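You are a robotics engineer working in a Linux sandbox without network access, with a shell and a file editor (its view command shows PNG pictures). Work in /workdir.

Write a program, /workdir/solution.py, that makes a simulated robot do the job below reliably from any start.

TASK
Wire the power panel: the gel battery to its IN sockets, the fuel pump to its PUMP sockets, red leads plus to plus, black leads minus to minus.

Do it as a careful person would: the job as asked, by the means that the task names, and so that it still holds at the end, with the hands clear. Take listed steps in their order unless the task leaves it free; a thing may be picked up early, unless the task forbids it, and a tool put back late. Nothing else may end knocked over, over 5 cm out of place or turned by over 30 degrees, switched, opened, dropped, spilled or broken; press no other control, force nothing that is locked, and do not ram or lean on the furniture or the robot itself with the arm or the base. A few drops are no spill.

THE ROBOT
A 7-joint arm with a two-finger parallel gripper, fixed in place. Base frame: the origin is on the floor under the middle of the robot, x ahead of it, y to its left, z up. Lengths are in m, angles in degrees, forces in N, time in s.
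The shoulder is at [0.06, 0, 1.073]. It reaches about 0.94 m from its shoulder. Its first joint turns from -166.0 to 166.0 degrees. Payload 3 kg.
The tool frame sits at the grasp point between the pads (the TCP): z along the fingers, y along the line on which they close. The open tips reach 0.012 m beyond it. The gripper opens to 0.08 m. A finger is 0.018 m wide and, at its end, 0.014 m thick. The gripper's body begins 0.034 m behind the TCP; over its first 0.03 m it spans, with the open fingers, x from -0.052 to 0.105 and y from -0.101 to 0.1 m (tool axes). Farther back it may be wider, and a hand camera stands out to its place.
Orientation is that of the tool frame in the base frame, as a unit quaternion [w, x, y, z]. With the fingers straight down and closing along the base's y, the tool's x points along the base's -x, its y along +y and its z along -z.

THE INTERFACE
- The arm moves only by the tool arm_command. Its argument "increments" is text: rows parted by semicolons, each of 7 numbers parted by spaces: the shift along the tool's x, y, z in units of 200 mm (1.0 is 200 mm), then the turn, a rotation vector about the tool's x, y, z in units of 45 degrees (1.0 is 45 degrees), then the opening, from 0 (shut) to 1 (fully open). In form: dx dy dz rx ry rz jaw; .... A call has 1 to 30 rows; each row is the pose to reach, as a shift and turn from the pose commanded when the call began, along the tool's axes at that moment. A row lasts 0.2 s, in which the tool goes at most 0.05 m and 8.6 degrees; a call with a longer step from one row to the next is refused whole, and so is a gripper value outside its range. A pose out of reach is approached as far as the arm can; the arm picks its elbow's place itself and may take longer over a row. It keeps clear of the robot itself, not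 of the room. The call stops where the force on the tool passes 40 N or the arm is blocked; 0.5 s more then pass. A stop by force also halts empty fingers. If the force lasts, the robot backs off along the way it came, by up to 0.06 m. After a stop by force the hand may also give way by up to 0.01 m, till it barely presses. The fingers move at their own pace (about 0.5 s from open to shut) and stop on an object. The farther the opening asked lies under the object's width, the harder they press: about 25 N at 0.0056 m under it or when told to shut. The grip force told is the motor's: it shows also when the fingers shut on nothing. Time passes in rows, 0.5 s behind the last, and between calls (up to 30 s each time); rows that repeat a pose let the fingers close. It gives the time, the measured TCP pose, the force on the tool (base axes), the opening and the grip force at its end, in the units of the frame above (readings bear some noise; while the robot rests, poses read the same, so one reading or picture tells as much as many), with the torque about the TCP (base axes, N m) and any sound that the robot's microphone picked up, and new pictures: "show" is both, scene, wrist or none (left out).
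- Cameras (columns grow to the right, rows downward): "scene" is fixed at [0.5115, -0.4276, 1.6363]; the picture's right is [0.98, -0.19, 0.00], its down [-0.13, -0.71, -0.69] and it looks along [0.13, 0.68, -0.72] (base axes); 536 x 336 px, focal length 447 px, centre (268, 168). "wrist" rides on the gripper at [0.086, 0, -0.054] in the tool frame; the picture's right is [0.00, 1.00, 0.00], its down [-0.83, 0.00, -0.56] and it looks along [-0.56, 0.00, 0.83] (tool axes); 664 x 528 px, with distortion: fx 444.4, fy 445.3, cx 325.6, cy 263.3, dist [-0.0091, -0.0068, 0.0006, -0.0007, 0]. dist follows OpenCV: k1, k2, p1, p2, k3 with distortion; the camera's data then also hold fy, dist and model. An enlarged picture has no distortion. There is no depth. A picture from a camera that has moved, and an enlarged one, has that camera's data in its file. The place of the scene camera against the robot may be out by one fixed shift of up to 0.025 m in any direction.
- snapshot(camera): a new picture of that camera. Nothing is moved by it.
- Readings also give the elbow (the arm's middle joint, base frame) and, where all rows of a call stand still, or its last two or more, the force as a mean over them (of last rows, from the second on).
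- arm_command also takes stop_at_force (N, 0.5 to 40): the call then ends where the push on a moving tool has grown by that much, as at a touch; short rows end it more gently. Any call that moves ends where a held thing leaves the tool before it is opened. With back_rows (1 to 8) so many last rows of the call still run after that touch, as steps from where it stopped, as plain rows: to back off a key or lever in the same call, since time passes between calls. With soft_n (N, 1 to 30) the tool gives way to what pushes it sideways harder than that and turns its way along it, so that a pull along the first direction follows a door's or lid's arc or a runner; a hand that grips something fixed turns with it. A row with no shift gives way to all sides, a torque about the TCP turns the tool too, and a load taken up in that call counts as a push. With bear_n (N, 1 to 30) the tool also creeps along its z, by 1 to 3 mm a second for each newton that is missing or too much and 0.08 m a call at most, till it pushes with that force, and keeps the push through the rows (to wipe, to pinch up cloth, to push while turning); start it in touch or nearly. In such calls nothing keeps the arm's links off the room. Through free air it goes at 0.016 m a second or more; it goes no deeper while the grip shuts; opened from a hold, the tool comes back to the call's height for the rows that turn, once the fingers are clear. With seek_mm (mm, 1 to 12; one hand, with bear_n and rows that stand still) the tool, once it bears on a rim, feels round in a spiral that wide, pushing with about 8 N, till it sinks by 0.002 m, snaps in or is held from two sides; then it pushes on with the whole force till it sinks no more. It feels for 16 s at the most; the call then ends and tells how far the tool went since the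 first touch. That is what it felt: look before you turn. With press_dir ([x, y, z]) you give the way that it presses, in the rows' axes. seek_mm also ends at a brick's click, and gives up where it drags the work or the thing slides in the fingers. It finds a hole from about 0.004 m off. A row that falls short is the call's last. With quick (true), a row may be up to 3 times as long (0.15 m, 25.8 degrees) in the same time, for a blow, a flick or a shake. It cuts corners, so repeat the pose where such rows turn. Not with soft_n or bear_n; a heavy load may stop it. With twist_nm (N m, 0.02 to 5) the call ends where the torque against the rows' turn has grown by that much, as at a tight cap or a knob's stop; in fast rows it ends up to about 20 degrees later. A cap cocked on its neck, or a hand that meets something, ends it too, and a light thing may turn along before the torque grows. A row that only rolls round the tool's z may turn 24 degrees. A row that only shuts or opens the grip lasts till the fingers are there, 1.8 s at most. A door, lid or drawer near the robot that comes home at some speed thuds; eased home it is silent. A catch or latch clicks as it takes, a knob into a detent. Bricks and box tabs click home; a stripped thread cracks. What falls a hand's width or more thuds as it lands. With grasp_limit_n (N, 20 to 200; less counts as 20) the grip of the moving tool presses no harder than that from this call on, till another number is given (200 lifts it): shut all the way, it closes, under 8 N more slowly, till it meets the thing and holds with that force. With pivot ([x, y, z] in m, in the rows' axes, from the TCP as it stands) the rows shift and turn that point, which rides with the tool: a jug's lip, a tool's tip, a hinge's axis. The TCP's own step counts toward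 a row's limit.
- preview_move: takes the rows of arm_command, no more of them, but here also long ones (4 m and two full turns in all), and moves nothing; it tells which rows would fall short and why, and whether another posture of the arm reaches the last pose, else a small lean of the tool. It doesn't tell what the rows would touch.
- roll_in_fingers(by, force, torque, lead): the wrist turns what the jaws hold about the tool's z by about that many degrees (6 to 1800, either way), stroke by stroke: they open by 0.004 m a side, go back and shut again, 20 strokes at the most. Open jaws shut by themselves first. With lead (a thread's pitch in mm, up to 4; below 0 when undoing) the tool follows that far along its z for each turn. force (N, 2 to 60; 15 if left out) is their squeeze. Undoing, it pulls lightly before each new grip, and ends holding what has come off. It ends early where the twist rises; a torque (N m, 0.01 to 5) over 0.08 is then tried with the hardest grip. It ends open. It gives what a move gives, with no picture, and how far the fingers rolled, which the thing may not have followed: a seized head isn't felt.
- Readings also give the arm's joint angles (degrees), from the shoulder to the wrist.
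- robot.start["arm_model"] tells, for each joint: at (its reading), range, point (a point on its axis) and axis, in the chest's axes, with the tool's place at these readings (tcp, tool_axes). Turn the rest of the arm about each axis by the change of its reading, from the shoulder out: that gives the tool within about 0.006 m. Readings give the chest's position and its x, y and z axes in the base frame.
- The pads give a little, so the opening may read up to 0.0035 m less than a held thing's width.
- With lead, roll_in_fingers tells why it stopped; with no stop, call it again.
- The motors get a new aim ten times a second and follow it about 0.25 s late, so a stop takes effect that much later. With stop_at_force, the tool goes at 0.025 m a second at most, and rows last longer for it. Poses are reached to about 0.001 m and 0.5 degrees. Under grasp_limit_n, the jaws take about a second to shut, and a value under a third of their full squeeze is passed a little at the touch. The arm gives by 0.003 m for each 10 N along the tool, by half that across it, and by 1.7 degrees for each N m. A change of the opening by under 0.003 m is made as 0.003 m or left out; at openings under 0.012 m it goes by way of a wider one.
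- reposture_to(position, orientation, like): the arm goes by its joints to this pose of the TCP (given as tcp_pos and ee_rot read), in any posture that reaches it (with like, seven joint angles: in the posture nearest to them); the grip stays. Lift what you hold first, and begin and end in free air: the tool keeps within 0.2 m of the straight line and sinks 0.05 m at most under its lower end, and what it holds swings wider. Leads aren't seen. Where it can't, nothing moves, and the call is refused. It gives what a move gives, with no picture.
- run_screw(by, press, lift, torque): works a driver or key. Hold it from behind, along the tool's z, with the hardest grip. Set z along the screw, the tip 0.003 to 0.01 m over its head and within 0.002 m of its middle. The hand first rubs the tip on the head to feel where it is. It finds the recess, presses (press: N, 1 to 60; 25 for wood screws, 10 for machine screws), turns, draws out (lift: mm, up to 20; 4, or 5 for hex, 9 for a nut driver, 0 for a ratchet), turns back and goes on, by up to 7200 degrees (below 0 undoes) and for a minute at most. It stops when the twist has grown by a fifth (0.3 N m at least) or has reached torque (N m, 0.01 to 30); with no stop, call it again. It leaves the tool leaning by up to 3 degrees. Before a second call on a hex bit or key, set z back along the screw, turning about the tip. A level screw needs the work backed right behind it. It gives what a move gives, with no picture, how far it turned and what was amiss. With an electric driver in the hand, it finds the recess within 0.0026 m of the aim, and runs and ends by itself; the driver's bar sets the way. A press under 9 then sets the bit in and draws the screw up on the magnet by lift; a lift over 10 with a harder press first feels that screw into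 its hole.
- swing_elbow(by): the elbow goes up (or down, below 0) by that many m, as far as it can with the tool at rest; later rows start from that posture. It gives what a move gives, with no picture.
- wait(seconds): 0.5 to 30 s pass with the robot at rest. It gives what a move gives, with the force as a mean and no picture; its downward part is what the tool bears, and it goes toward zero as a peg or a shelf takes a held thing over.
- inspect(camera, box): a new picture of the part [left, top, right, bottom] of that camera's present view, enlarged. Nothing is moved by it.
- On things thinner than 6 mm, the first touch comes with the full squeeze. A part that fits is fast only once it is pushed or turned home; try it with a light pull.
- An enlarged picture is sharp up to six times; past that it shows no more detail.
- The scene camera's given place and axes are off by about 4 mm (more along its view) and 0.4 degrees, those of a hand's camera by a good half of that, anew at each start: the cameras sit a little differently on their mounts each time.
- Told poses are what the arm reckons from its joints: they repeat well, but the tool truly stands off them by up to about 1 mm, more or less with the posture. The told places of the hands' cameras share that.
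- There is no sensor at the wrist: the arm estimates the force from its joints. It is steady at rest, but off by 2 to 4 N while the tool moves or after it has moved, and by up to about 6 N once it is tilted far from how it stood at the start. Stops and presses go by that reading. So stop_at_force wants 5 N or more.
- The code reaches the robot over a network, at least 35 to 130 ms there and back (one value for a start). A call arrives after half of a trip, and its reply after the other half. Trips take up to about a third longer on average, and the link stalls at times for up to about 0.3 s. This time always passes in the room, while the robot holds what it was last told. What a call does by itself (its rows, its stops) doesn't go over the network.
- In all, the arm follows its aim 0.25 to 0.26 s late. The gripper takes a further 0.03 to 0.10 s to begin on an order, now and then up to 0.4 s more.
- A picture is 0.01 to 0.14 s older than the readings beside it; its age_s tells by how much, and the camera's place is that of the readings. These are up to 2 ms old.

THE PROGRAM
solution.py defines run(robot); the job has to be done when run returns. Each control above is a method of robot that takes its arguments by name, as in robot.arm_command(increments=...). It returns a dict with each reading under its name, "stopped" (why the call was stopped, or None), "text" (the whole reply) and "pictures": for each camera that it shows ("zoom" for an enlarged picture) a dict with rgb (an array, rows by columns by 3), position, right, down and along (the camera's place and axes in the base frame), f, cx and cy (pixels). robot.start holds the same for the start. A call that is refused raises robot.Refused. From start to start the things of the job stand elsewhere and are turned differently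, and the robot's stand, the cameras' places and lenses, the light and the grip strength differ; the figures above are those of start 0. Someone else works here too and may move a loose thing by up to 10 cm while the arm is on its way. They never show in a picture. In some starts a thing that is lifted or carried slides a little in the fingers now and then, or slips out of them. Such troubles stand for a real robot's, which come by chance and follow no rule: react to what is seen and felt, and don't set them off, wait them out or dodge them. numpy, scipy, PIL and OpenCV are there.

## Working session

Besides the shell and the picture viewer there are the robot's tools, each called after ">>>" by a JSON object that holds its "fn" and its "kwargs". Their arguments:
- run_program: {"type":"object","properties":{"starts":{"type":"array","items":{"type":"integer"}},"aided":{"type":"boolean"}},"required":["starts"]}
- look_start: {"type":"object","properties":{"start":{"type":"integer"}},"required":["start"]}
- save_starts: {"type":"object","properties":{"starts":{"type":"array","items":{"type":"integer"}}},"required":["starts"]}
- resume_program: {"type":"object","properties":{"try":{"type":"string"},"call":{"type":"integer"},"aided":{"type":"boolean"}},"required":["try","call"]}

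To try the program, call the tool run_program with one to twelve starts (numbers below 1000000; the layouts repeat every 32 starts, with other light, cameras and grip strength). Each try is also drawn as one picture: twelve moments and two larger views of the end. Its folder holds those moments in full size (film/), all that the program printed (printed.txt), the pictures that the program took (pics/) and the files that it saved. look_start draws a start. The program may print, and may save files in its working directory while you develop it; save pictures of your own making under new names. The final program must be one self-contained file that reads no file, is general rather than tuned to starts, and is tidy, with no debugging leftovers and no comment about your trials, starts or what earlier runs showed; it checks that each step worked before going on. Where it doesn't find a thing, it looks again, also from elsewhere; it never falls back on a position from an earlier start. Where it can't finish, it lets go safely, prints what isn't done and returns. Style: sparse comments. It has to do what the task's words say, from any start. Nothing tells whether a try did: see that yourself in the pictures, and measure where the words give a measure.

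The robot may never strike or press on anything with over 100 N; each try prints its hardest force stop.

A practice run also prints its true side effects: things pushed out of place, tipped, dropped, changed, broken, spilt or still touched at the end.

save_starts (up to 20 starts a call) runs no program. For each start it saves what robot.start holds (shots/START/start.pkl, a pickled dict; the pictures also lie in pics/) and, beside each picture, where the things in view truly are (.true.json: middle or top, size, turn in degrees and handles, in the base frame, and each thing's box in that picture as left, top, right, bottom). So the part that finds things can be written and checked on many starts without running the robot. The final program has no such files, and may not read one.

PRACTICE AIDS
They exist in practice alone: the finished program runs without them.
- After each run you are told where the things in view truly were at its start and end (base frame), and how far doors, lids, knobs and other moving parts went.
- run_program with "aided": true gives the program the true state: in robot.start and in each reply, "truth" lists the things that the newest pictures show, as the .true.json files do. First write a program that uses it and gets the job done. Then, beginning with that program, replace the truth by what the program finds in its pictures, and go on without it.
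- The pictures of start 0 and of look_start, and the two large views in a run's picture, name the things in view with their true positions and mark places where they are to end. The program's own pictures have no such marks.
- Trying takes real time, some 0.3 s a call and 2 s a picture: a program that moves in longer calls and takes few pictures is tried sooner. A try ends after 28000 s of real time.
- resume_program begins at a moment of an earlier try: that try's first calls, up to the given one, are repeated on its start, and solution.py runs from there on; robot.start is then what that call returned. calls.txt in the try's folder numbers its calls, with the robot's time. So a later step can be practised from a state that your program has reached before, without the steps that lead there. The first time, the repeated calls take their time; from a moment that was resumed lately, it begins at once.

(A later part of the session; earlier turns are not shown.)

View /workdir/runs/040_start80011/film.png

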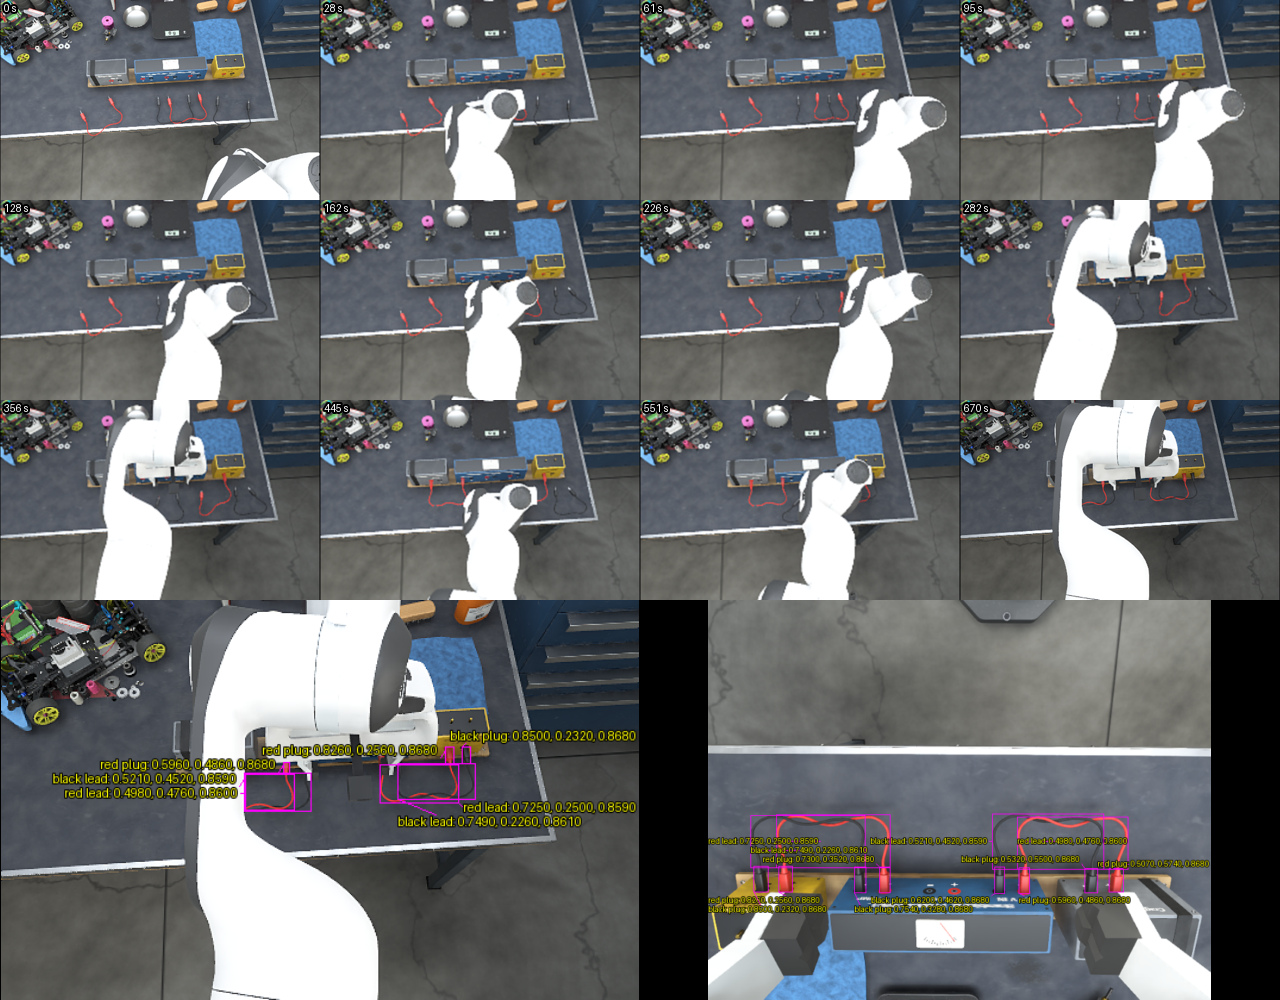

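```bash
cd /workdir && for d in runs/040_*; do echo "$d inspect=$(grep -c inspect $d/calls.txt) snapshots=$(grep -c snapshot $d/calls.txt) moves=$(( ($(grep -c snapshot $d/calls.txt) - 9) / 4 ))"; done; ls runs/040_start80011/pics | head -30; ls runs/040_start80011/film; cat devrun.py
```

```text
runs/040_start80010 inspect=8 snapshots=49 moves=10
runs/040_start80011 inspect=8 snapshots=85 moves=19
runs/040_start80012 inspect=9 snapshots=53 moves=11
runs/040_start80013 inspect=8 snapshots=50 moves=10
runs/040_start80014 inspect=8 snapshots=53 moves=11
runs/040_start80015 inspect=8 snapshots=49 moves=10
runs/040_start80016 inspect=8 snapshots=69 moves=15
runs/040_start80017 inspect=8 snapshots=53 moves=11
runs/040_start80018 inspect=8 snapshots=58 moves=12
runs/040_start80019 inspect=8 snapshots=73 moves=16
runs/040_start80020 inspect=8 snapshots=57 moves=12
runs/040_start80040 inspect=8 snapshots=53 moves=11
000_scene.json
000_scene.png
000_wrist.json
000_wrist.png
002_wrist.json
002_wrist.png
005_wrist.json
005_wrist.png
007_wrist.json
007_wrist.png
009_wrist.json
009_wrist.png
012_wrist.json
012_wrist.png
014_wrist.json
014_wrist.png
016_wrist.json
016_wrist.png
019_wrist.json
019_wrist.png
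021_wrist.json
021_wrist.png
024_wrist.json
024_wrist.png
036_wrist.json
036_wrist.png
039_wrist.json
039_wrist.png
041_wrist.json
041_wrist.png
00_0s.png
01_28s.png
02_61s.png
03_95s.png
04_128s.png
05_162s.png
06_226s.png
07_282s.png
08_356s.png
09_445s.png
10_551s.png
11_670s.png


import pickle,re,os
np.set_printoptions(precision=1,suppress=True,linewidth=200)
MOST_MOVES=40
class DevJob(Job):
    def __init__(self,robot):
        super().__init__(robot); self.k=0; self.log=open('log.txt','w'); self.D={'pics':[]}; self.calls=0; self.truth=None; self.odd=[]
        self.j=[]
        for name in ('snapshot','inspect','arm_command','reposture_to'):
            def wrapd(f,name=name):
                def g(**kw):
                    r=f(**kw); self.calls+=1
                    for n,pic in r['pictures'].items():
                        self.D['pics'].append(dict(pic=pic,truth=r.get('truth'),call=self.calls,pos=self.arm.pos,axes=self.arm.axes,opening=self.arm.reply['opening'],tag=''))
                    if name=='arm_command' and r['stopped'] and not kw.get('seek_mm'):
                        self.say('  STOP',self.calls,self.arm.frame.local(r['tcp_pos'])*1000,np.array(r['contact_force'])@self.arm.frame.axes,f'o{r["opening"]*1000:.1f}',r['stopped'][:110]); self.odd.append(f'{self.k-1}stop')
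                    if name=='arm_command' and 'heard' in r['text'] and not kw.get('bear_n'): self.say('  HEARD',self.calls,re.findall('heard.*',r['text']))
                    if name=='reposture_to': self.say('  SWING',self.arm.reply['joint angles'],r['joint angles'],r['stopped'],r['time']-self.arm.reply['time'],np.round(1000*(np.array(r['tcp_pos'])-self.arm.reply['tcp_pos'])))
                    if name=='arm_command':
                        self.j.append([self.k,*r['joint angles']])
                        if 'out of reach' in r['text']: self.say('  SHORT',self.calls,r['joint angles'],re.findall('out of reach.*',r['text'])); self.odd+=[f'{self.k-1}short']*bool(self.arm.pos[2]<0.15 and self.arm.frame.local(r['tcp_pos'])[2]<0.15)
                    return r
                return g
            setattr(robot,name,wrapd(getattr(robot,name)))
    def say(self,*a): print(*a,file=self.log,flush=True)
    def note(self,n,*a):
        r=self.arm.reply
        if n=='knot': self.odd.append(f'{self.k-1}k')
        if n=='rock': self.odd.append(f'{self.k-1}r')
        self.say(f'  {n} c{self.calls} t{r["time"]:.0f}',self.arm.pos*1000,'F',self.arm.force.round(0),f'o{r["opening"]*1000:.1f}',*a,*re.findall('heard: .*',r['text']),re.sub(r'stopped in row \d+: ','',r['stopped'] or '')[:28])
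    def peek(self,tag):
        if tag=='failed': self.odd.append(f'{self.k-1}nosnap')
        self.arm.zoom(self.arm.pos-0.005*UP); self.D['pics'][-1]['tag']=tag
    def flush(self):
        self.D.update(frame=(self.arm.frame.origin,self.arm.frame.axes),shift=self.arm.camera_shift,sockets=self.sockets,filled=self.snapped.copy())
        pickle.dump(self.D,open(f'step{self.k:02d}.pkl','wb')); self.D={'pics':[]}; self.k+=1
    def seen(self,leads,tangle):
        if self.k==0: self.say('sockets',((self.sockets-grid(SOCKET_X.ravel(),[0],[SOCKET_HEIGHT]))[:,[0,2]]*1000).ravel())
        self.D['leads']=leads and [dict(plugs=l.plugs,cord=l.cord,score=l.score) for l in leads]
        if leads:
            self.D.update(marks=tangle.marks,layers=tangle.layers)
            self.say(f'STEP {self.k} c{self.calls}',' | '.join(' '.join(f'in{q[1]*1000:.0f}' if q[3]>0.01 else f'{q[0]*1000:.0f},{q[1]*1000:.0f},{np.degrees(q[2]):.0f}' for q in l.plugs)+f' ({l.score:.2f})' for l in leads),'T'+''.join(map(str,all_twists(tangle.marks))),*[f'{i}/{j}' for i,j in np.argwhere(tangle.layers>0)])
        else: self.say(f'STEP {self.k} c{self.calls} NOT FOUND')
        self.flush()
    def planned(self,plan,planner):
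        if self.k==1: self.odd.append(f'plan{len(plan)}')
        self.say(' plan',' '.join(f"{'rb'[p//2%2]}{p//2}{'LR'[p%2]}"+('!' if q[3]>0.01 else f"@{q[0]*100:.0f}") for p,q in plan),f'cost {planner.cost:.1f}')
def run(robot):
    job=DevJob(robot); why='crash'
    try: why=job.wire_up()
    finally: job.flush(); np.save('joints.npy',job.j); print(why,job.snapped.astype(int),'moves',job.k-2,'j3',int(np.abs(np.array(job.j)[:,3]).max()),*job.odd)
```

```bash
cd /workdir && python3 - <<'P'
import re
L=[l.split() for l in open('runs/040_start80012/calls.txt')]
for i,l in enumerate(L):
    if l[3]=='inspect':
        print(' '.join(f"{x[0]}:{x[3][:4]}@{x[1]}" for x in L[i-3:i+12]))
P
ls runs/040_start80012/pics | grep zoom.png; cat res.py | head -20
```

```text
24:arm_@34.5 25:arm_@39.2 26:arm_@40.2 27:insp@40.3 28:arm_@41.9 29:arm_@46.6 30:arm_@47.6 31:arm_@48.8 32:arm_@50.8 33:snap@50.9 34:arm_@53.0 35:snap@53.1 36:arm_@55.3 37:snap@55.4 38:arm_@62.4
59:arm_@101.9 60:arm_@107.7 61:arm_@108.7 62:insp@108.8 63:arm_@110.4 64:arm_@115.4 65:arm_@116.4 66:arm_@117.7 67:arm_@119.7 68:snap@119.8 69:arm_@121.9 70:snap@122.0 71:arm_@124.2 72:snap@124.3 73:arm_@129.3
94:arm_@169.3 95:arm_@174.1 96:arm_@175.1 97:insp@175.2 98:arm_@176.7 99:arm_@181.0 100:arm_@182.2 101:arm_@183.4 102:arm_@185.4 103:snap@185.5 104:arm_@187.7 105:snap@187.8 106:repo@189.7 107:arm_@191.7 108:snap@191.8
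114:arm_@205.5 115:arm_@210.5 116:arm_@211.5 117:insp@211.6 118:arm_@213.1 119:arm_@217.9 120:arm_@218.9 121:arm_@220.1 122:arm_@222.3 123:snap@222.4 124:arm_@224.6 125:snap@224.7 126:arm_@226.9 127:snap@227.0 128:arm_@232.5
133:arm_@241.2 134:arm_@245.6 135:arm_@246.6 136:insp@246.7 137:arm_@248.3 138:arm_@252.6 139:arm_@253.6 140:arm_@255.6 141:arm_@258.3 142:snap@258.5 143:arm_@260.6 144:snap@260.8 145:arm_@262.8 146:snap@262.9 147:arm_@269.1
152:arm_@281.3 153:arm_@287.9 154:arm_@288.9 155:insp@289.0 156:arm_@290.8 157:arm_@302.4 158:arm_@304.0 159:arm_@305.6 160:arm_@307.2 161:arm_@308.8 162:arm_@310.4 163:arm_@312.6 164:arm_@317.0 165:arm_@323.6 166:arm_@324.4
180:arm_@354.3 181:arm_@359.7 182:arm_@360.7 183:insp@360.8 184:arm_@362.4 185:arm_@366.1 186:arm_@367.1 187:arm_@368.4 188:arm_@370.5 189:snap@370.6 190:arm_@372.6 191:snap@372.7 192:arm_@374.8 193:snap@374.9 194:arm_@379.4
199:arm_@388.0 200:arm_@392.4 201:arm_@393.5 202:insp@393.6 203:arm_@395.1 204:arm_@400.1 205:arm_@400.9 206:arm_@402.1 207:arm_@404.1 208:snap@404.2 209:arm_@406.2 210:snap@406.4 211:arm_@408.6 212:snap@408.7 213:arm_@414.2
218:arm_@425.6 219:arm_@432.0 220:arm_@433.0 221:insp@433.1 222:arm_@434.7 223:arm_@439.6 224:arm_@441.0 225:arm_@442.2 226:arm_@444.2 227:snap@444.3 228:arm_@446.3 229:snap@446.4 230:arm_@448.6 231:snap@448.7 232:arm_@452.9
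033_zoom.png
077_zoom.png
119_zoom.png
142_zoom.png
164_zoom.png
185_zoom.png
218_zoom.png
238_zoom.png
259_zoom.png


_run2=run
_init=DevJob.__init__
def _i(self,robot):
    _init(self,robot); self.snapped[:]=[0,0,1,1,1,1,1,1]
DevJob.__init__=_i
def run(robot):
    st=dict(robot.start); st['pictures']={**robot.snapshot(camera='scene')['pictures'],**robot.snapshot(camera='wrist')['pictures']}; robot.start=st; _run2(robot)
```

```bash
cd /workdir && python3 - <<'P'
from PIL import Image
import glob
d='runs/040_start80012/pics/'
fs=sorted(glob.glob(d+'*.png'))
names=[f for f in fs if 175<=int(f.split('/')[-1][:3])<=220]
print(names)
ims=[Image.open(f).convert('RGB').resize((498,396)) for f in names[:9]]
W=Image.new('RGB',(498*3,396*3))
for i,im in enumerate(ims): W.paste(im,(498*(i%3),396*(i//3)))
W.save('v/a.png')
P
```

```text
['runs/040_start80012/pics/175_wrist.png', 'runs/040_start80012/pics/177_wrist.png', 'runs/040_start80012/pics/185_zoom.png', 'runs/040_start80012/pics/203_wrist.png', 'runs/040_start80012/pics/205_wrist.png', 'runs/040_start80012/pics/207_wrist.png', 'runs/040_start80012/pics/209_wrist.png', 'runs/040_start80012/pics/218_zoom.png']
```

View /workdir/v/a.png

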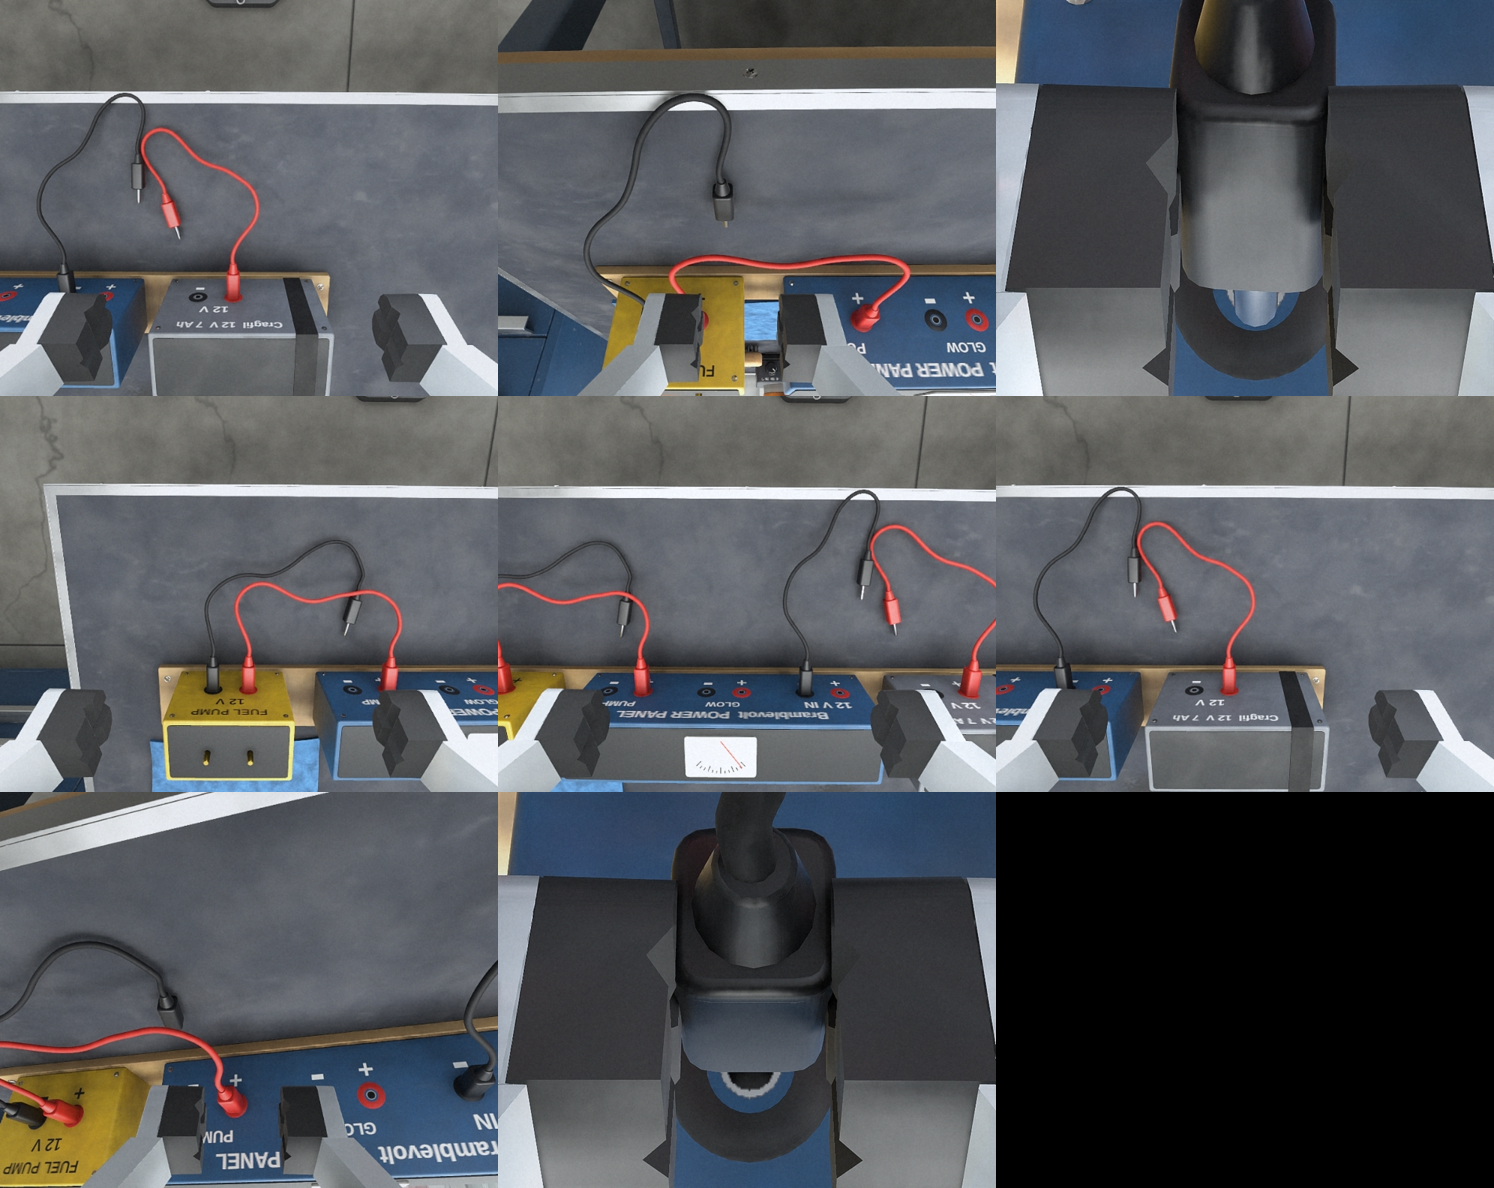

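>>> {"fn": "run_program", "kwargs": {"starts": [80021,80022,80023,80024,80025,80026,80027,80028,80029,80030,80031]}}

```text
start 80021: the program ran to its end; ended at 664 s after 353 calls; force stops 0; side effects: none; picture: runs/041_start80021/film.png
truly, at the start (base frame, m): red lead middle [0.346, 0.475, 0.822]; red plug middle [0.328, 0.573, 0.826], turned -28.0 degrees; red plug middle [0.437, 0.514, 0.826], turned -28.0 degrees; black lead middle [0.556, 0.294, 0.822]; black plug middle [0.569, 0.392, 0.826], turned -47.0 degrees; black plug middle [0.654, 0.302, 0.826], turned -47.0 degrees; red lead middle [0.556, 0.209, 0.822]; red plug middle [0.56, 0.308, 0.826], turned -42.0 degrees; red plug middle [0.653, 0.226, 0.826], turned -42.0 degrees; black lead middle [0.776, 0.065, 0.822]; black plug middle [0.772, 0.164, 0.826], turned -37.0 degrees; black plug middle [0.872, 0.09, 0.826], turned -37.0 degrees
truly, at the end (base frame, m): red lead middle [0.461, 0.444, 0.851]; red plug middle [0.472, 0.539, 0.868], turned -45.0 degrees; red plug middle [0.56, 0.451, 0.868], turned -45.0 degrees; black lead middle [0.486, 0.417, 0.86]; black plug middle [0.496, 0.515, 0.868], turned -45.0 degrees; black plug middle [0.585, 0.427, 0.868], turned -45.0 degrees; red lead middle [0.69, 0.215, 0.859]; red plug middle [0.695, 0.316, 0.868], turned -45.0 degrees; red plug middle [0.79, 0.221, 0.868], turned -45.0 degrees; black lead middle [0.713, 0.191, 0.861]; black plug middle [0.719, 0.292, 0.868], turned -45.0 degrees; black plug middle [0.814, 0.197, 0.868], turned -45.0 degrees
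truly, parts that move: bench scale tare button slides from 0 (shut) to 2 (open) mm: -0 at the start, -0 to -0 on the way, -0 at the end
Done: the battery is wired to IN and the fuel pump to PUMP.

start 80022: the program ran to its end; ended at 467 s after 254 calls; force stops 0; side effects: none; picture: runs/041_start80022/film.png
truly, at the start (base frame, m): red lead middle [0.328, 0.389, 0.822]; red plug middle [0.343, 0.486, 0.826], turned -48.0 degrees; red plug middle [0.427, 0.395, 0.826], turned -48.0 degrees; black lead middle [0.484, 0.232, 0.822]; black plug middle [0.476, 0.33, 0.826], turned -34.0 degrees; black plug middle [0.578, 0.261, 0.826], turned -34.0 degrees; red lead middle [0.607, 0.119, 0.822]; red plug middle [0.616, 0.217, 0.826], turned -44.0 degrees; red plug middle [0.705, 0.131, 0.826], turned -44.0 degrees; black lead middle [0.745, -0.018, 0.822]; black plug middle [0.751, 0.081, 0.826], turned -42.0 degrees; black plug middle [0.843, -0.002, 0.826], turned -42.0 degrees
truly, at the end (base frame, m): red lead middle [0.462, 0.37, 0.859]; red plug middle [0.472, 0.468, 0.868], turned -45.0 degrees; red plug middle [0.561, 0.38, 0.868], turned -45.0 degrees; black lead middle [0.487, 0.345, 0.861]; black plug middle [0.496, 0.444, 0.868], turned -45.0 degrees; black plug middle [0.585, 0.356, 0.868], turned -45.0 degrees; red lead middle [0.686, 0.144, 0.86]; red plug middle [0.695, 0.245, 0.868], turned -45.0 degrees; red plug middle [0.791, 0.15, 0.868], turned -45.0 degrees; black lead middle [0.715, 0.121, 0.86]; black plug middle [0.719, 0.221, 0.868], turned -45.0 degrees; black plug middle [0.815, 0.126, 0.868], turned -45.0 degrees
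truly, parts that move: bench scale tare button slides from 0 (shut) to 2 (open) mm: -0 at the start, -0 to -0 on the way, -0 at the end
Done: the battery is wired to IN and the fuel pump to PUMP.

start 80023: the program ran to its end; ended at 442 s after 240 calls; force stops 0; side effects: none; picture: runs/041_start80023/film.png
truly, at the start (base frame, m): red lead middle [0.346, 0.461, 0.824]; red plug middle [0.326, 0.558, 0.826], turned -28.0 degrees; red plug middle [0.436, 0.5, 0.826], turned -27.0 degrees; black lead middle [0.423, 0.362, 0.823]; black plug middle [0.472, 0.449, 0.826], turned -67.0 degrees; black plug middle [0.518, 0.333, 0.826], turned -68.0 degrees; red lead middle [0.569, 0.22, 0.822]; red plug middle [0.603, 0.315, 0.826], turned -52.0 degrees; red plug middle [0.659, 0.22, 0.826], turned -49.0 degrees; black lead middle [0.628, 0.159, 0.824]; black plug middle [0.631, 0.255, 0.826], turned -43.0 degrees; black plug middle [0.728, 0.178, 0.826], turned -41.0 degrees
truly, at the end (base frame, m): red lead middle [0.464, 0.442, 0.854]; red plug middle [0.472, 0.539, 0.868], turned -45.0 degrees; red plug middle [0.561, 0.45, 0.868], turned -45.0 degrees; black lead middle [0.489, 0.413, 0.854]; black plug middle [0.496, 0.515, 0.868], turned -45.0 degrees; black plug middle [0.585, 0.426, 0.868], turned -45.0 degrees; red lead middle [0.689, 0.214, 0.862]; red plug middle [0.695, 0.316, 0.868], turned -45.0 degrees; red plug middle [0.791, 0.221, 0.868], turned -45.0 degrees; black lead middle [0.714, 0.191, 0.859]; black plug middle [0.719, 0.292, 0.868], turned -45.0 degrees; black plug middle [0.815, 0.196, 0.868], turned -45.0 degrees
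truly, parts that move: bench scale tare button slides from 0 (shut) to 2 (open) mm: -0 at the start, -0 to -0 on the way, -0 at the end
Done: the battery is wired to IN and the fuel pump to PUMP.

start 80024: the program ran to its end; ended at 327 s after 189 calls; force stops 0; side effects: none; picture: runs/041_start80024/film.png
truly, at the start (base frame, m): red lead middle [0.322, 0.392, 0.822]; red plug middle [0.337, 0.49, 0.826], turned -48.0 degrees; red plug middle [0.42, 0.398, 0.826], turned -48.0 degrees; black lead middle [0.489, 0.265, 0.822]; black plug middle [0.509, 0.361, 0.826], turned -51.0 degrees; black plug middle [0.588, 0.266, 0.826], turned -51.0 degrees; red lead middle [0.625, 0.149, 0.822]; red plug middle [0.64, 0.246, 0.826], turned -47.0 degrees; red plug middle [0.724, 0.155, 0.826], turned -47.0 degrees; black lead middle [0.667, 0.065, 0.822]; black plug middle [0.637, 0.159, 0.826], turned -21.0 degrees; black plug middle [0.752, 0.114, 0.826], turned -21.0 degrees
truly, at the end (base frame, m): red lead middle [0.462, 0.37, 0.861]; red plug middle [0.472, 0.468, 0.868], turned -45.0 degrees; red plug middle [0.561, 0.38, 0.868], turned -45.0 degrees; black lead middle [0.487, 0.346, 0.859]; black plug middle [0.496, 0.444, 0.868], turned -45.0 degrees; black plug middle [0.585, 0.356, 0.868], turned -45.0 degrees; red lead middle [0.69, 0.144, 0.859]; red plug middle [0.695, 0.245, 0.868], turned -45.0 degrees; red plug middle [0.791, 0.15, 0.868], turned -45.0 degrees; black lead middle [0.713, 0.12, 0.862]; black plug middle [0.719, 0.221, 0.868], turned -45.0 degrees; black plug middle [0.815, 0.126, 0.868], turned -45.0 degrees
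truly, parts that move: bench scale tare button slides from 0 (shut) to 2 (open) mm: -0 at the start, -0 to -0 on the way, -0 at the end
Done: the battery is wired to IN and the fuel pump to PUMP.

start 80025: the program ran to its end; ended at 479 s after 272 calls; force stops 0; side effects: none; picture: runs/041_start80025/film.png
truly, at the start (base frame, m): red lead middle [0.369, 0.379, 0.821]; red plug middle [0.414, 0.467, 0.826], turned -66.0 degrees; red plug middle [0.465, 0.354, 0.826], turned -66.0 degrees; black lead middle [0.547, 0.273, 0.822]; black plug middle [0.563, 0.371, 0.826], turned -48.0 degrees; black plug middle [0.645, 0.278, 0.826], turned -48.0 degrees; red lead middle [0.67, 0.105, 0.824]; red plug middle [0.667, 0.202, 0.826], turned -35.0 degrees; red plug middle [0.768, 0.131, 0.826], turned -39.0 degrees; black lead middle [0.746, 0.002, 0.822]; black plug middle [0.789, 0.087, 0.826], turned -69.0 degrees; black plug middle [0.848, -0.033, 0.826], turned -75.0 degrees
truly, at the end (base frame, m): red lead middle [0.532, 0.367, 0.859]; red plug middle [0.543, 0.468, 0.868], turned -45.0 degrees; red plug middle [0.631, 0.38, 0.868], turned -45.0 degrees; black lead middle [0.558, 0.346, 0.859]; black plug middle [0.567, 0.444, 0.868], turned -45.0 degrees; black plug middle [0.655, 0.356, 0.868], turned -45.0 degrees; red lead middle [0.76, 0.144, 0.86]; red plug middle [0.766, 0.245, 0.868], turned -45.0 degrees; red plug middle [0.861, 0.15, 0.868], turned -45.0 degrees; black lead middle [0.786, 0.12, 0.858]; black plug middle [0.79, 0.221, 0.868], turned -45.0 degrees; black plug middle [0.885, 0.126, 0.868], turned -44.0 degrees
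truly, parts that move: bench scale tare button slides from 0 (shut) to 2 (open) mm: -0 at the start, -0 to -0 on the way, -0 at the end
Done: the battery is wired to IN and the fuel pump to PUMP.

start 80026: the program ran to its end; ended at 411 s after 229 calls; force stops 0; side effects: none; picture: runs/041_start80026/film.png
truly, at the start (base frame, m): red lead middle [0.37, 0.393, 0.822]; red plug middle [0.376, 0.491, 0.826], turned -43.0 degrees; red plug middle [0.467, 0.407, 0.826], turned -43.0 degrees; black lead middle [0.48, 0.282, 0.822]; black plug middle [0.512, 0.375, 0.826], turned -58.0 degrees; black plug middle [0.578, 0.27, 0.826], turned -58.0 degrees; red lead middle [0.604, 0.193, 0.822]; red plug middle [0.656, 0.278, 0.826], turned -69.0 degrees; red plug middle [0.696, 0.161, 0.826], turned -71.0 degrees; black lead middle [0.797, 0.013, 0.822]; black plug middle [0.755, 0.102, 0.826], turned -14.0 degrees; black plug middle [0.876, 0.073, 0.826], turned -14.0 degrees
truly, at the end (base frame, m): red lead middle [0.498, 0.405, 0.86]; red plug middle [0.507, 0.504, 0.868], turned -45.0 degrees; red plug middle [0.596, 0.415, 0.868], turned -45.0 degrees; black lead middle [0.522, 0.382, 0.857]; black plug middle [0.532, 0.48, 0.868], turned -45.0 degrees; black plug middle [0.62, 0.391, 0.868], turned -45.0 degrees; red lead middle [0.723, 0.179, 0.86]; red plug middle [0.73, 0.281, 0.868], turned -45.0 degrees; red plug middle [0.826, 0.185, 0.868], turned -45.0 degrees; black lead middle [0.751, 0.156, 0.86]; black plug middle [0.754, 0.257, 0.868], turned -44.0 degrees; black plug middle [0.85, 0.161, 0.868], turned -45.0 degrees
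truly, parts that move: bench scale tare button slides from 0 (shut) to 2 (open) mm: -0 at the start, -0 to -0 on the way, -0 at the end; degreaser spray trigger turns from 0 (shut) to 20 (open) degrees: -0 at the start, -0 to -0 on the way, -0 at the end
Done: the battery is wired to IN and the fuel pump to PUMP.

start 80027: the program ran to its end; ended at 498 s after 269 calls; force stops 0; side effects: none; picture: runs/041_start80027/film.png
truly, at the start (base frame, m): red lead middle [0.425, 0.354, 0.822]; red plug middle [0.461, 0.446, 0.826], turned -60.0 degrees; red plug middle [0.523, 0.339, 0.826], turned -60.0 degrees; black lead middle [0.591, 0.239, 0.824]; black plug middle [0.578, 0.337, 0.826], turned -31.0 degrees; black plug middle [0.684, 0.272, 0.826], turned -31.0 degrees; red lead middle [0.621, 0.195, 0.822]; red plug middle [0.629, 0.293, 0.826], turned -43.0 degrees; red plug middle [0.719, 0.208, 0.826], turned -43.0 degrees; black lead middle [0.746, 0.043, 0.822]; black plug middle [0.801, 0.125, 0.826], turned -73.0 degrees; black plug middle [0.838, 0.007, 0.826], turned -73.0 degrees
truly, at the end (base frame, m): red lead middle [0.497, 0.41, 0.857]; red plug middle [0.508, 0.503, 0.868], turned -45.0 degrees; red plug middle [0.596, 0.415, 0.868], turned -45.0 degrees; black lead middle [0.522, 0.381, 0.86]; black plug middle [0.532, 0.479, 0.868], turned -45.0 degrees; black plug middle [0.62, 0.391, 0.868], turned -45.0 degrees; red lead middle [0.725, 0.179, 0.861]; red plug middle [0.73, 0.281, 0.868], turned -45.0 degrees; red plug middle [0.826, 0.185, 0.868], turned -45.0 degrees; black lead middle [0.749, 0.156, 0.859]; black plug middle [0.754, 0.257, 0.868], turned -45.0 degrees; black plug middle [0.85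, 0.161, 0.868], turned -45.0 degrees
truly, parts that move: bench scale tare button slides from 0 (shut) to 2 (open) mm: -0 at the start, -0 to -0 on the way, -0 at the end
Done: the battery is wired to IN and the fuel pump to PUMP.

start 80028: the program ran to its end; ended at 562 s after 285 calls; force stops 0; side effects: none; picture: runs/041_start80028/film.png
truly, at the start (base frame, m): red lead middle [0.295, 0.598, 0.822]; red plug middle [0.338, 0.687, 0.826], turned -64.0 degrees; red plug middle [0.391, 0.575, 0.826], turned -64.0 degrees; black lead middle [0.555, 0.324, 0.822]; black plug middle [0.569, 0.422, 0.826], turned -44.0 degrees; black plug middle [0.655, 0.333, 0.826], turned -47.0 degrees; red lead middle [0.541, 0.363, 0.824]; red plug middle [0.536, 0.461, 0.826], turned -36.0 degrees; red plug middle [0.636, 0.388, 0.826], turned -36.0 degrees; black lead middle [0.744, 0.145, 0.822]; black plug middle [0.749, 0.244, 0.826], turned -42.0 degrees; black plug middle [0.841, 0.16, 0.826], turned -42.0 degrees
truly, at the end (base frame, m): red lead middle [0.462, 0.511, 0.86]; red plug middle [0.472, 0.61, 0.868], turned -45.0 degrees; red plug middle [0.561, 0.521, 0.868], turned -45.0 degrees; black lead middle [0.488, 0.489, 0.853]; black plug middle [0.496, 0.585, 0.868], turned -45.0 degrees; black plug middle [0.585, 0.497, 0.868], turned -45.0 degrees; red lead middle [0.689, 0.285, 0.858]; red plug middle [0.695, 0.387, 0.868], turned -45.0 degrees; red plug middle [0.791, 0.291, 0.868], turned -45.0 degrees; black lead middle [0.719, 0.26, 0.86]; black plug middle [0.719, 0.363, 0.868], turned -45.0 degrees; black plug middle [0.815, 0.267, 0.868], turned -45.0 degrees
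truly, parts that move: bench scale tare button slides from 0 (shut) to 2 (open) mm: -0 at the start, -0 to -0 on the way, -0 at the end
Done: the battery is wired to IN and the fuel pump to PUMP.

start 80029: the program ran to its end; ended at 595 s after 317 calls; force stops 0; side effects: none; picture: runs/041_start80029/film.png
truly, at the start (base frame, m): red lead middle [0.35, 0.474, 0.822]; red plug middle [0.331, 0.571, 0.826], turned -28.0 degrees; red plug middle [0.441, 0.512, 0.826], turned -28.0 degrees; black lead middle [0.516, 0.265, 0.823]; black plug middle [0.536, 0.362, 0.826], turned -50.0 degrees; black plug middle [0.615, 0.266, 0.826], turned -50.0 degrees; red lead middle [0.589, 0.232, 0.822]; red plug middle [0.589, 0.33, 0.826], turned -39.0 degrees; red plug middle [0.686, 0.253, 0.826], turned -39.0 degrees; black lead middle [0.754, 0.068, 0.822]; black plug middle [0.738, 0.165, 0.826], turned -29.0 degrees; black plug middle [0.846, 0.104, 0.826], turned -29.0 degrees
truly, at the end (base frame, m): red lead middle [0.462, 0.44, 0.861]; red plug middle [0.472, 0.539, 0.868], turned -45.0 degrees; red plug middle [0.561, 0.45, 0.868], turned -45.0 degrees; black lead middle [0.486, 0.417, 0.859]; black plug middle [0.496, 0.515, 0.868], turned -45.0 degrees; black plug middle [0.585, 0.426, 0.868], turned -45.0 degrees; red lead middle [0.689, 0.215, 0.862]; red plug middle [0.695, 0.316, 0.868], turned -45.0 degrees; red plug middle [0.791, 0.221, 0.868], turned -45.0 degrees; black lead middle [0.714, 0.191, 0.859]; black plug middle [0.719, 0.292, 0.868], turned -45.0 degrees; black plug middle [0.815, 0.197, 0.868], turned -45.0 degrees
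truly, parts that move: bench scale tare button slides from 0 (shut) to 2 (open) mm: -0 at the start, -0 to -0 on the way, -0 at the end
Done: the battery is wired to IN and the fuel pump to PUMP.

start 80030: the program ran to its end; ended at 418 s after 236 calls; force stops 0; side effects: none; picture: runs/041_start80030/film.png
truly, at the start (base frame, m): red lead middle [0.389, 0.406, 0.822]; red plug middle [0.346, 0.494, 0.826], turned -13.0 degrees; red plug middle [0.467, 0.467, 0.826], turned -13.0 degrees; black lead middle [0.522, 0.328, 0.822]; black plug middle [0.531, 0.427, 0.826], turned -44.0 degrees; black plug middle [0.62, 0.34, 0.826], turned -44.0 degrees; red lead middle [0.611, 0.175, 0.822]; red plug middle [0.621, 0.273, 0.826], turned -45.0 degrees; red plug middle [0.709, 0.186, 0.826], turned -45.0 degrees; black lead middle [0.76, 0.033, 0.822]; black plug middle [0.794, 0.125, 0.826], turned -59.0 degrees; black plug middle [0.858, 0.019, 0.826], turned -59.0 degrees
truly, at the end (base frame, m): red lead middle [0.498, 0.405, 0.862]; red plug middle [0.508, 0.503, 0.868], turned -45.0 degrees; red plug middle [0.596, 0.415, 0.868], turned -45.0 degrees; black lead middle [0.522, 0.381, 0.859]; black plug middle [0.532, 0.479, 0.868], turned -45.0 degrees; black plug middle [0.62, 0.391, 0.868], turned -45.0 degrees; red lead middle [0.725, 0.179, 0.862]; red plug middle [0.73, 0.281, 0.868], turned -45.0 degrees; red plug middle [0.826, 0.185, 0.868], turned -45.0 degrees; black lead middle [0.749, 0.156, 0.859]; black plug middle [0.754, 0.257, 0.868], turned -45.0 degrees; black plug middle [0.85, 0.161, 0.868], turned -45.0 degrees
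truly, parts that move: bench scale tare button slides from 0 (shut) to 2 (open) mm: -0 at the start, -0 to -0 on the way, -0 at the end
Done: the battery is wired to IN and the fuel pump to PUMP.

start 80031: the program ran to its end; ended at 523 s after 278 calls; force stops 0; side effects: none; picture: runs/041_start80031/film.png
truly, at the start (base frame, m): red lead middle [0.335, 0.542, 0.822]; red plug middle [0.332, 0.64, 0.826], turned -37.0 degrees; red plug middle [0.431, 0.566, 0.826], turned -37.0 degrees; black lead middle [0.461, 0.42, 0.822]; black plug middle [0.458, 0.519, 0.826], turned -37.0 degrees; black plug middle [0.557, 0.443, 0.826], turned -37.0 degrees; red lead middle [0.627, 0.28, 0.822]; red plug middle [0.633, 0.378, 0.826], turned -42.0 degrees; red plug middle [0.725, 0.295, 0.826], turned -42.0 degrees; black lead middle [0.732, 0.148, 0.822]; black plug middle [0.786, 0.23, 0.826], turned -72.0 degrees; black plug middle [0.824, 0.112, 0.826], turned -72.0 degrees
truly, at the end (base frame, m): red lead middle [0.462, 0.511, 0.861]; red plug middle [0.472, 0.61, 0.868], turned -45.0 degrees; red plug middle [0.561, 0.521, 0.868], turned -45.0 degrees; black lead middle [0.487, 0.487, 0.859]; black plug middle [0.496, 0.585, 0.868], turned -45.0 degrees; black plug middle [0.585, 0.497, 0.868], turned -45.0 degrees; red lead middle [0.69, 0.285, 0.86]; red plug middle [0.695, 0.387, 0.868], turned -45.0 degrees; red plug middle [0.791, 0.291, 0.868], turned -45.0 degrees; black lead middle [0.712, 0.262, 0.862]; black plug middle [0.719, 0.363, 0.868], turned -45.0 degrees; black plug middle [0.815, 0.267, 0.868], turned -45.0 degrees
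truly, parts that move: bench scale tare button slides from 0 (shut) to 2 (open) mm: -0 at the start, -0 to -0 on the way, -0 at the end
Done: the battery is wired to IN and the fuel pump to PUMP.
```

```bash
cd /workdir && python3 - <<'P'
from PIL import Image, ImageDraw
import glob,collections
ds=sorted(glob.glob('runs/040_*')+glob.glob('runs/041_*'))
W=Image.new('RGB',(503*4,200*6))
for i,d in enumerate(ds):
    im=Image.open(d+'/film.png').convert('RGB').crop((708,770,1211,970))
    ImageDraw.Draw(im).text((4,2),d[-5:],fill='white')
    W.paste(im,(503*(i%4),200*(i//4)))
W.save('v/a.png')
for d in ds:
    L=[l.split() for l in open(d+'/calls.txt')]
    L=[l for l in L if l[3]!='reposture_to']
    seg,cur=[],[]
    for l in L:
        if l[3]=='snapshot': seg.append((cur,l[0])); cur=[]
        else: cur.append(l)
    pats=[(''.join('I' if x[3]=='inspect' else 'a' for x in c),n) for c,n in seg]
    usual={'a','a'*9,'a'*6+'I'+'a'*5}
    print(d[-5:],'snapshots',len(seg),'lays',sum(p=='a'*9 for p,_ in pats),'odd',[(p,n) for p,n in pats if p not in usual],'hover-only',len(seg)-9-4*sum(len(p)>1 for p,_ in pats))
P
```

```text
80010 snapshots 49 lays 2 odd [('aaaaaaaIaaaaa', '162'), ('aaaaaaaIaaaaa', '202')] hover-only 0
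80011 snapshots 85 lays 11 odd [('aaaaaaaIaaaaa', '325')] hover-only 0
80012 snapshots 53 lays 2 odd [('aaaaaaIaaaaaaaaaaaaaa', '170')] hover-only 0
80013 snapshots 50 lays 2 odd [('aa', '117'), ('aaaaaaaIaaaaa', '186')] hover-only -3
80014 snapshots 53 lays 3 odd [] hover-only 0
80015 snapshots 49 lays 2 odd [('aaaaaaaIaaaaa', '182')] hover-only 0
80016 snapshots 69 lays 7 odd [] hover-only 0
80017 snapshots 53 lays 3 odd [('aaaaaaaIaaaaa', '89')] hover-only 0
80018 snapshots 58 lays 4 odd [] hover-only 1
80019 snapshots 73 lays 8 odd [('aaaaaaaIaaaaa', '156')] hover-only 0
80020 snapshots 57 lays 4 odd [('aaaaaaaIaaaaa', '232')] hover-only 0
80040 snapshots 53 lays 3 odd [] hover-only 0
80021 snapshots 86 lays 11 odd [('aa', '315'), ('aaaaaaaIaaaaa', '329')] hover-only -3
80022 snapshots 61 lays 5 odd [] hover-only 0
80023 snapshots 58 lays 4 odd [('aaaaaaaIaaaaa', '193')] hover-only 1
80024 snapshots 45 lays 1 odd [] hover-only 0
80025 snapshots 69 lays 4 odd [('aaaaa', '58'), ('aaaaa', '70'), ('aaaaa', '82'), ('aaaaaaaIaaaaa', '248')] hover-only 0
80026 snapshots 57 lays 3 odd [('aaaaaaaIaaaaa', '123')] hover-only 4
80027 snapshots 65 lays 5 odd [('aaaaaaaaaa', '117')] hover-only 0
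80028 snapshots 69 lays 6 odd [('aaaaaaaaaa', '242')] hover-only 0
80029 snapshots 77 lays 9 odd [('aaaaaaIaaaaaa', '274')] hover-only 0
80030 snapshots 57 lays 4 odd [] hover-only 0
80031 snapshots 65 lays 5 odd [('aaaaaaIaaaaaaaaaaaaa', '159')] hover-only 0
```

View /workdir/v/a.png

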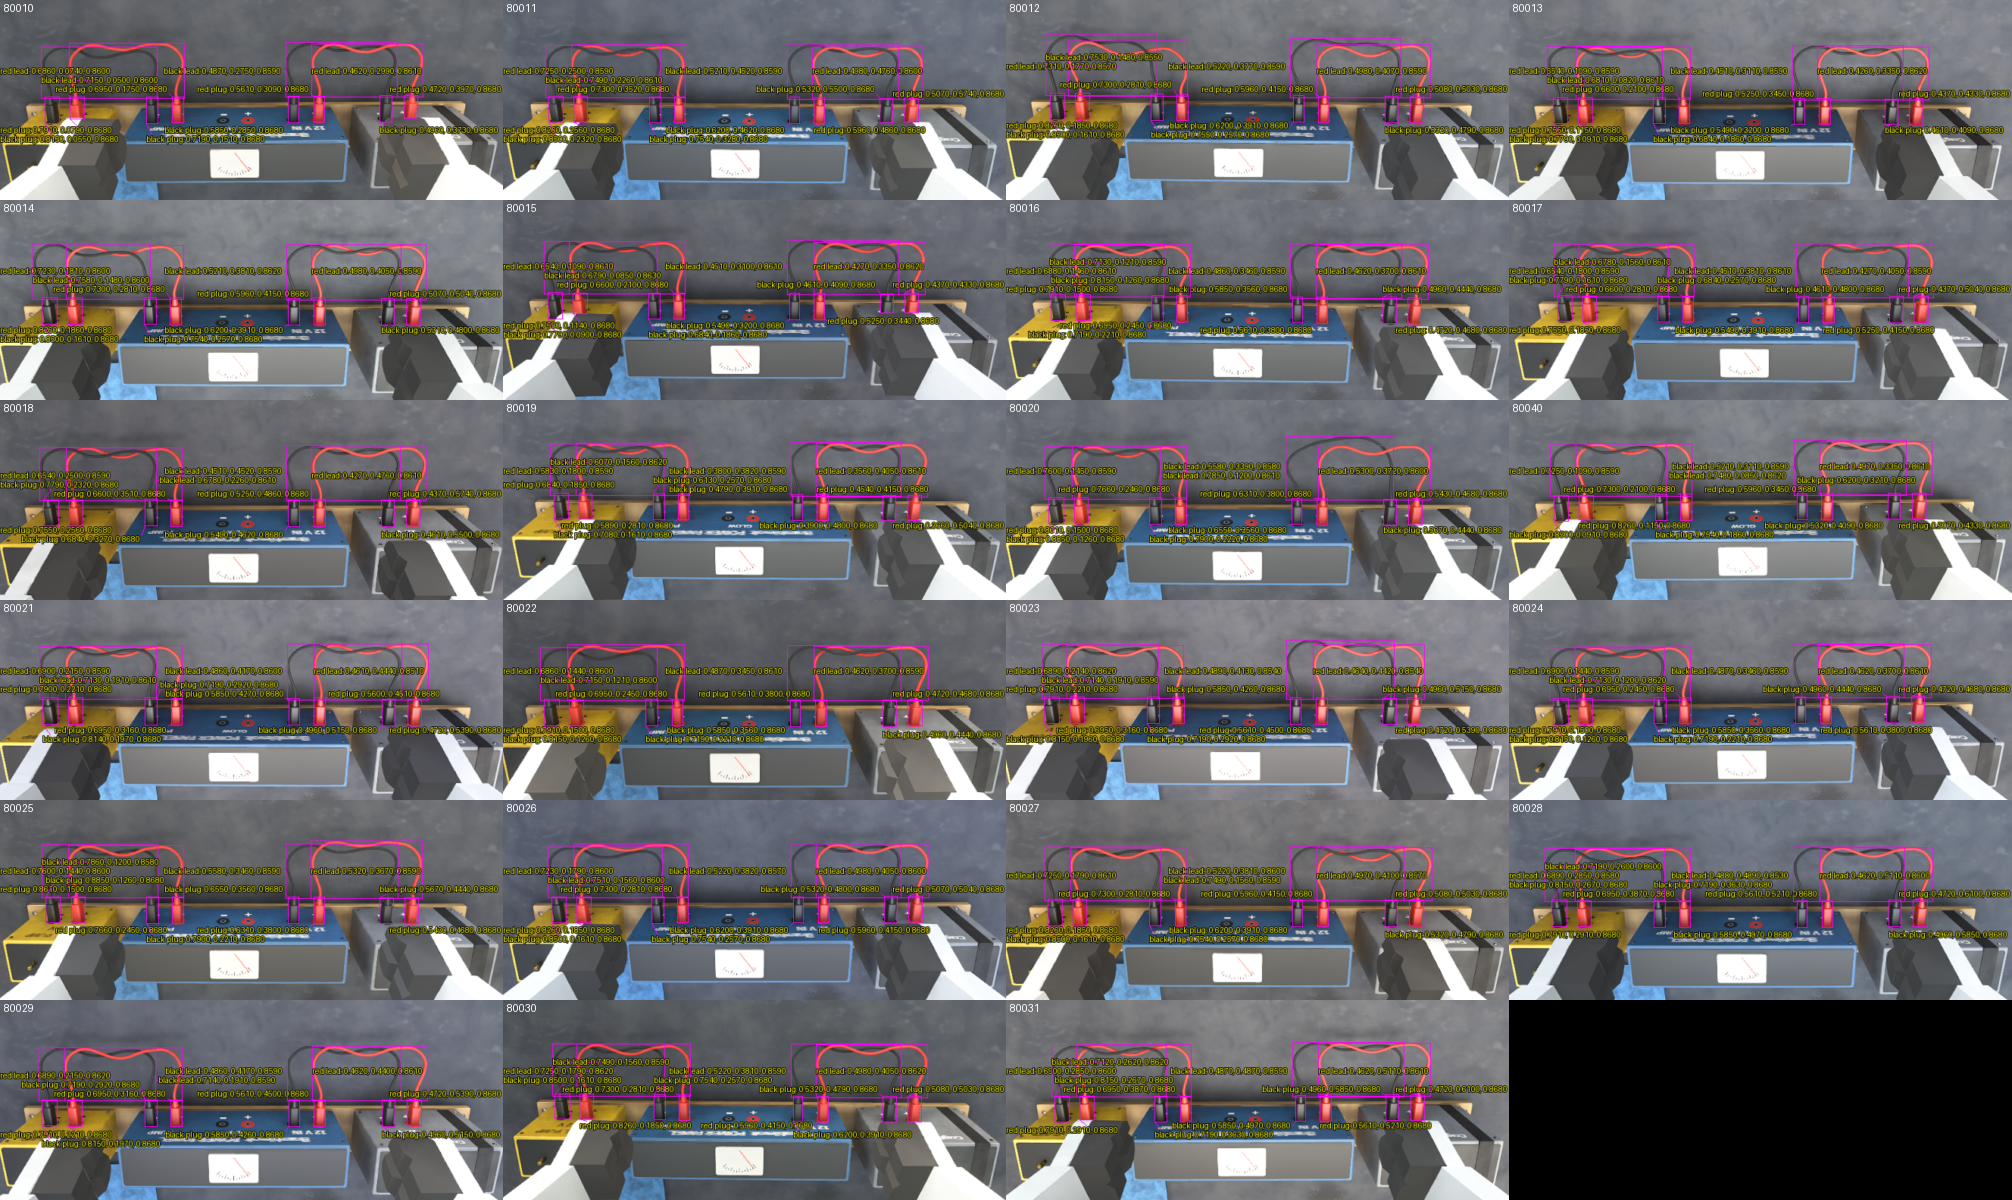

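```bash
cd /workdir && sed -n 48,96p runs/041_start80025/calls.txt | tr '\n' ';'; echo; sed -n 136,160p runs/041_start80031/calls.txt | tr '\n' ';'; python3 - <<'P'
from PIL import Image, ImageDraw
import glob
def pics(d):
    L=[l.split() for l in open(d+'/calls.txt') if l.split()[3] in('snapshot','inspect')]
    fs=[f for f in sorted(glob.glob(d+'/pics/*.png')) if not f.split('/')[-1].startswith('000')]
    return {int(l[0]):f for l,f in zip(L,fs)}
a=pics('runs/041_start80025'); b=pics('runs/041_start80031')
ka=[k for k in a if 48<=k<=90]; kb=[k for k in b if 134<=k<=150]
print(ka,kb)
sel=[(k,a[k]) for k in ka[:12]]+[(k,b[k]) for k in kb[-4:]]
W=Image.new('RGB',(498*4,396*4))
for i,(k,f) in enumerate(sel):
    im=Image.open(f).convert('RGB').resize((498,396)); ImageDraw.Draw(im).text((4,2),f"{f[14:19]} c{k}",fill='yellow'); W.paste(im,(498*(i%4),396*(i//4)))
W.save('v/a.png')
P
```

```text
48 79.6 s snapshot;49 81.7 s arm_command;50 81.8 s snapshot;51 87.4 s arm_command;52 87.5 s snapshot;53 88.8 s arm_command;54 91.4 s arm_command;55 92.1 s arm_command;56 93.8 s arm_command;57 96.2 s arm_command;58 96.2 s snapshot;59 98.5 s arm_command;60 98.6 s snapshot;61 100.6 s arm_command;62 100.7 s snapshot;63 106.6 s arm_command;64 106.6 s snapshot;65 108.0 s arm_command;66 110.4 s arm_command;67 111.2 s arm_command;68 112.8 s arm_command;69 115.0 s arm_command;70 115.1 s snapshot;71 117.3 s arm_command;72 117.3 s snapshot;73 119.4 s arm_command;74 119.4 s snapshot;75 124.9 s arm_command;76 124.9 s snapshot;77 126.1 s arm_command;78 128.5 s arm_command;79 129.3 s arm_command;80 130.9 s arm_command;81 133.1 s arm_command;82 133.2 s snapshot;83 135.4 s arm_command;84 135.4 s snapshot;85 137.4 s arm_command;86 137.5 s snapshot;87 142.8 s arm_command;88 142.8 s snapshot;89 144.1 s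 arm_command;90 146.4 s arm_command;91 147.4 s arm_command;92 151.2 s arm_command;93 155.3 s arm_command;94 156.3 s arm_command;95 156.4 s inspect;96 157.9 s arm_command;
136 248.6 s snapshot;137 254.6 s arm_command;138 254.7 s snapshot;139 255.9 s arm_command;140 258.5 s arm_command;141 259.5 s arm_command;142 263.3 s arm_command;143 266.1 s arm_command;144 267.1 s arm_command;145 267.2 s inspect;146 268.8 s arm_command;147 286.4 s arm_command;148 288.0 s arm_command;149 289.6 s arm_command;150 291.2 s arm_command;151 292.8 s arm_command;152 294.5 s arm_command;153 296.5 s arm_command;154 298.5 s arm_command;155 302.9 s arm_command;156 303.9 s arm_command;157 305.7 s arm_command;158 307.8 s arm_command;159 307.9 s snapshot;160 310.7 s arm_command;[48, 50, 52, 58, 60, 62, 64, 70, 72, 74, 76, 82, 84, 86, 88] [134, 136, 138, 145]
```

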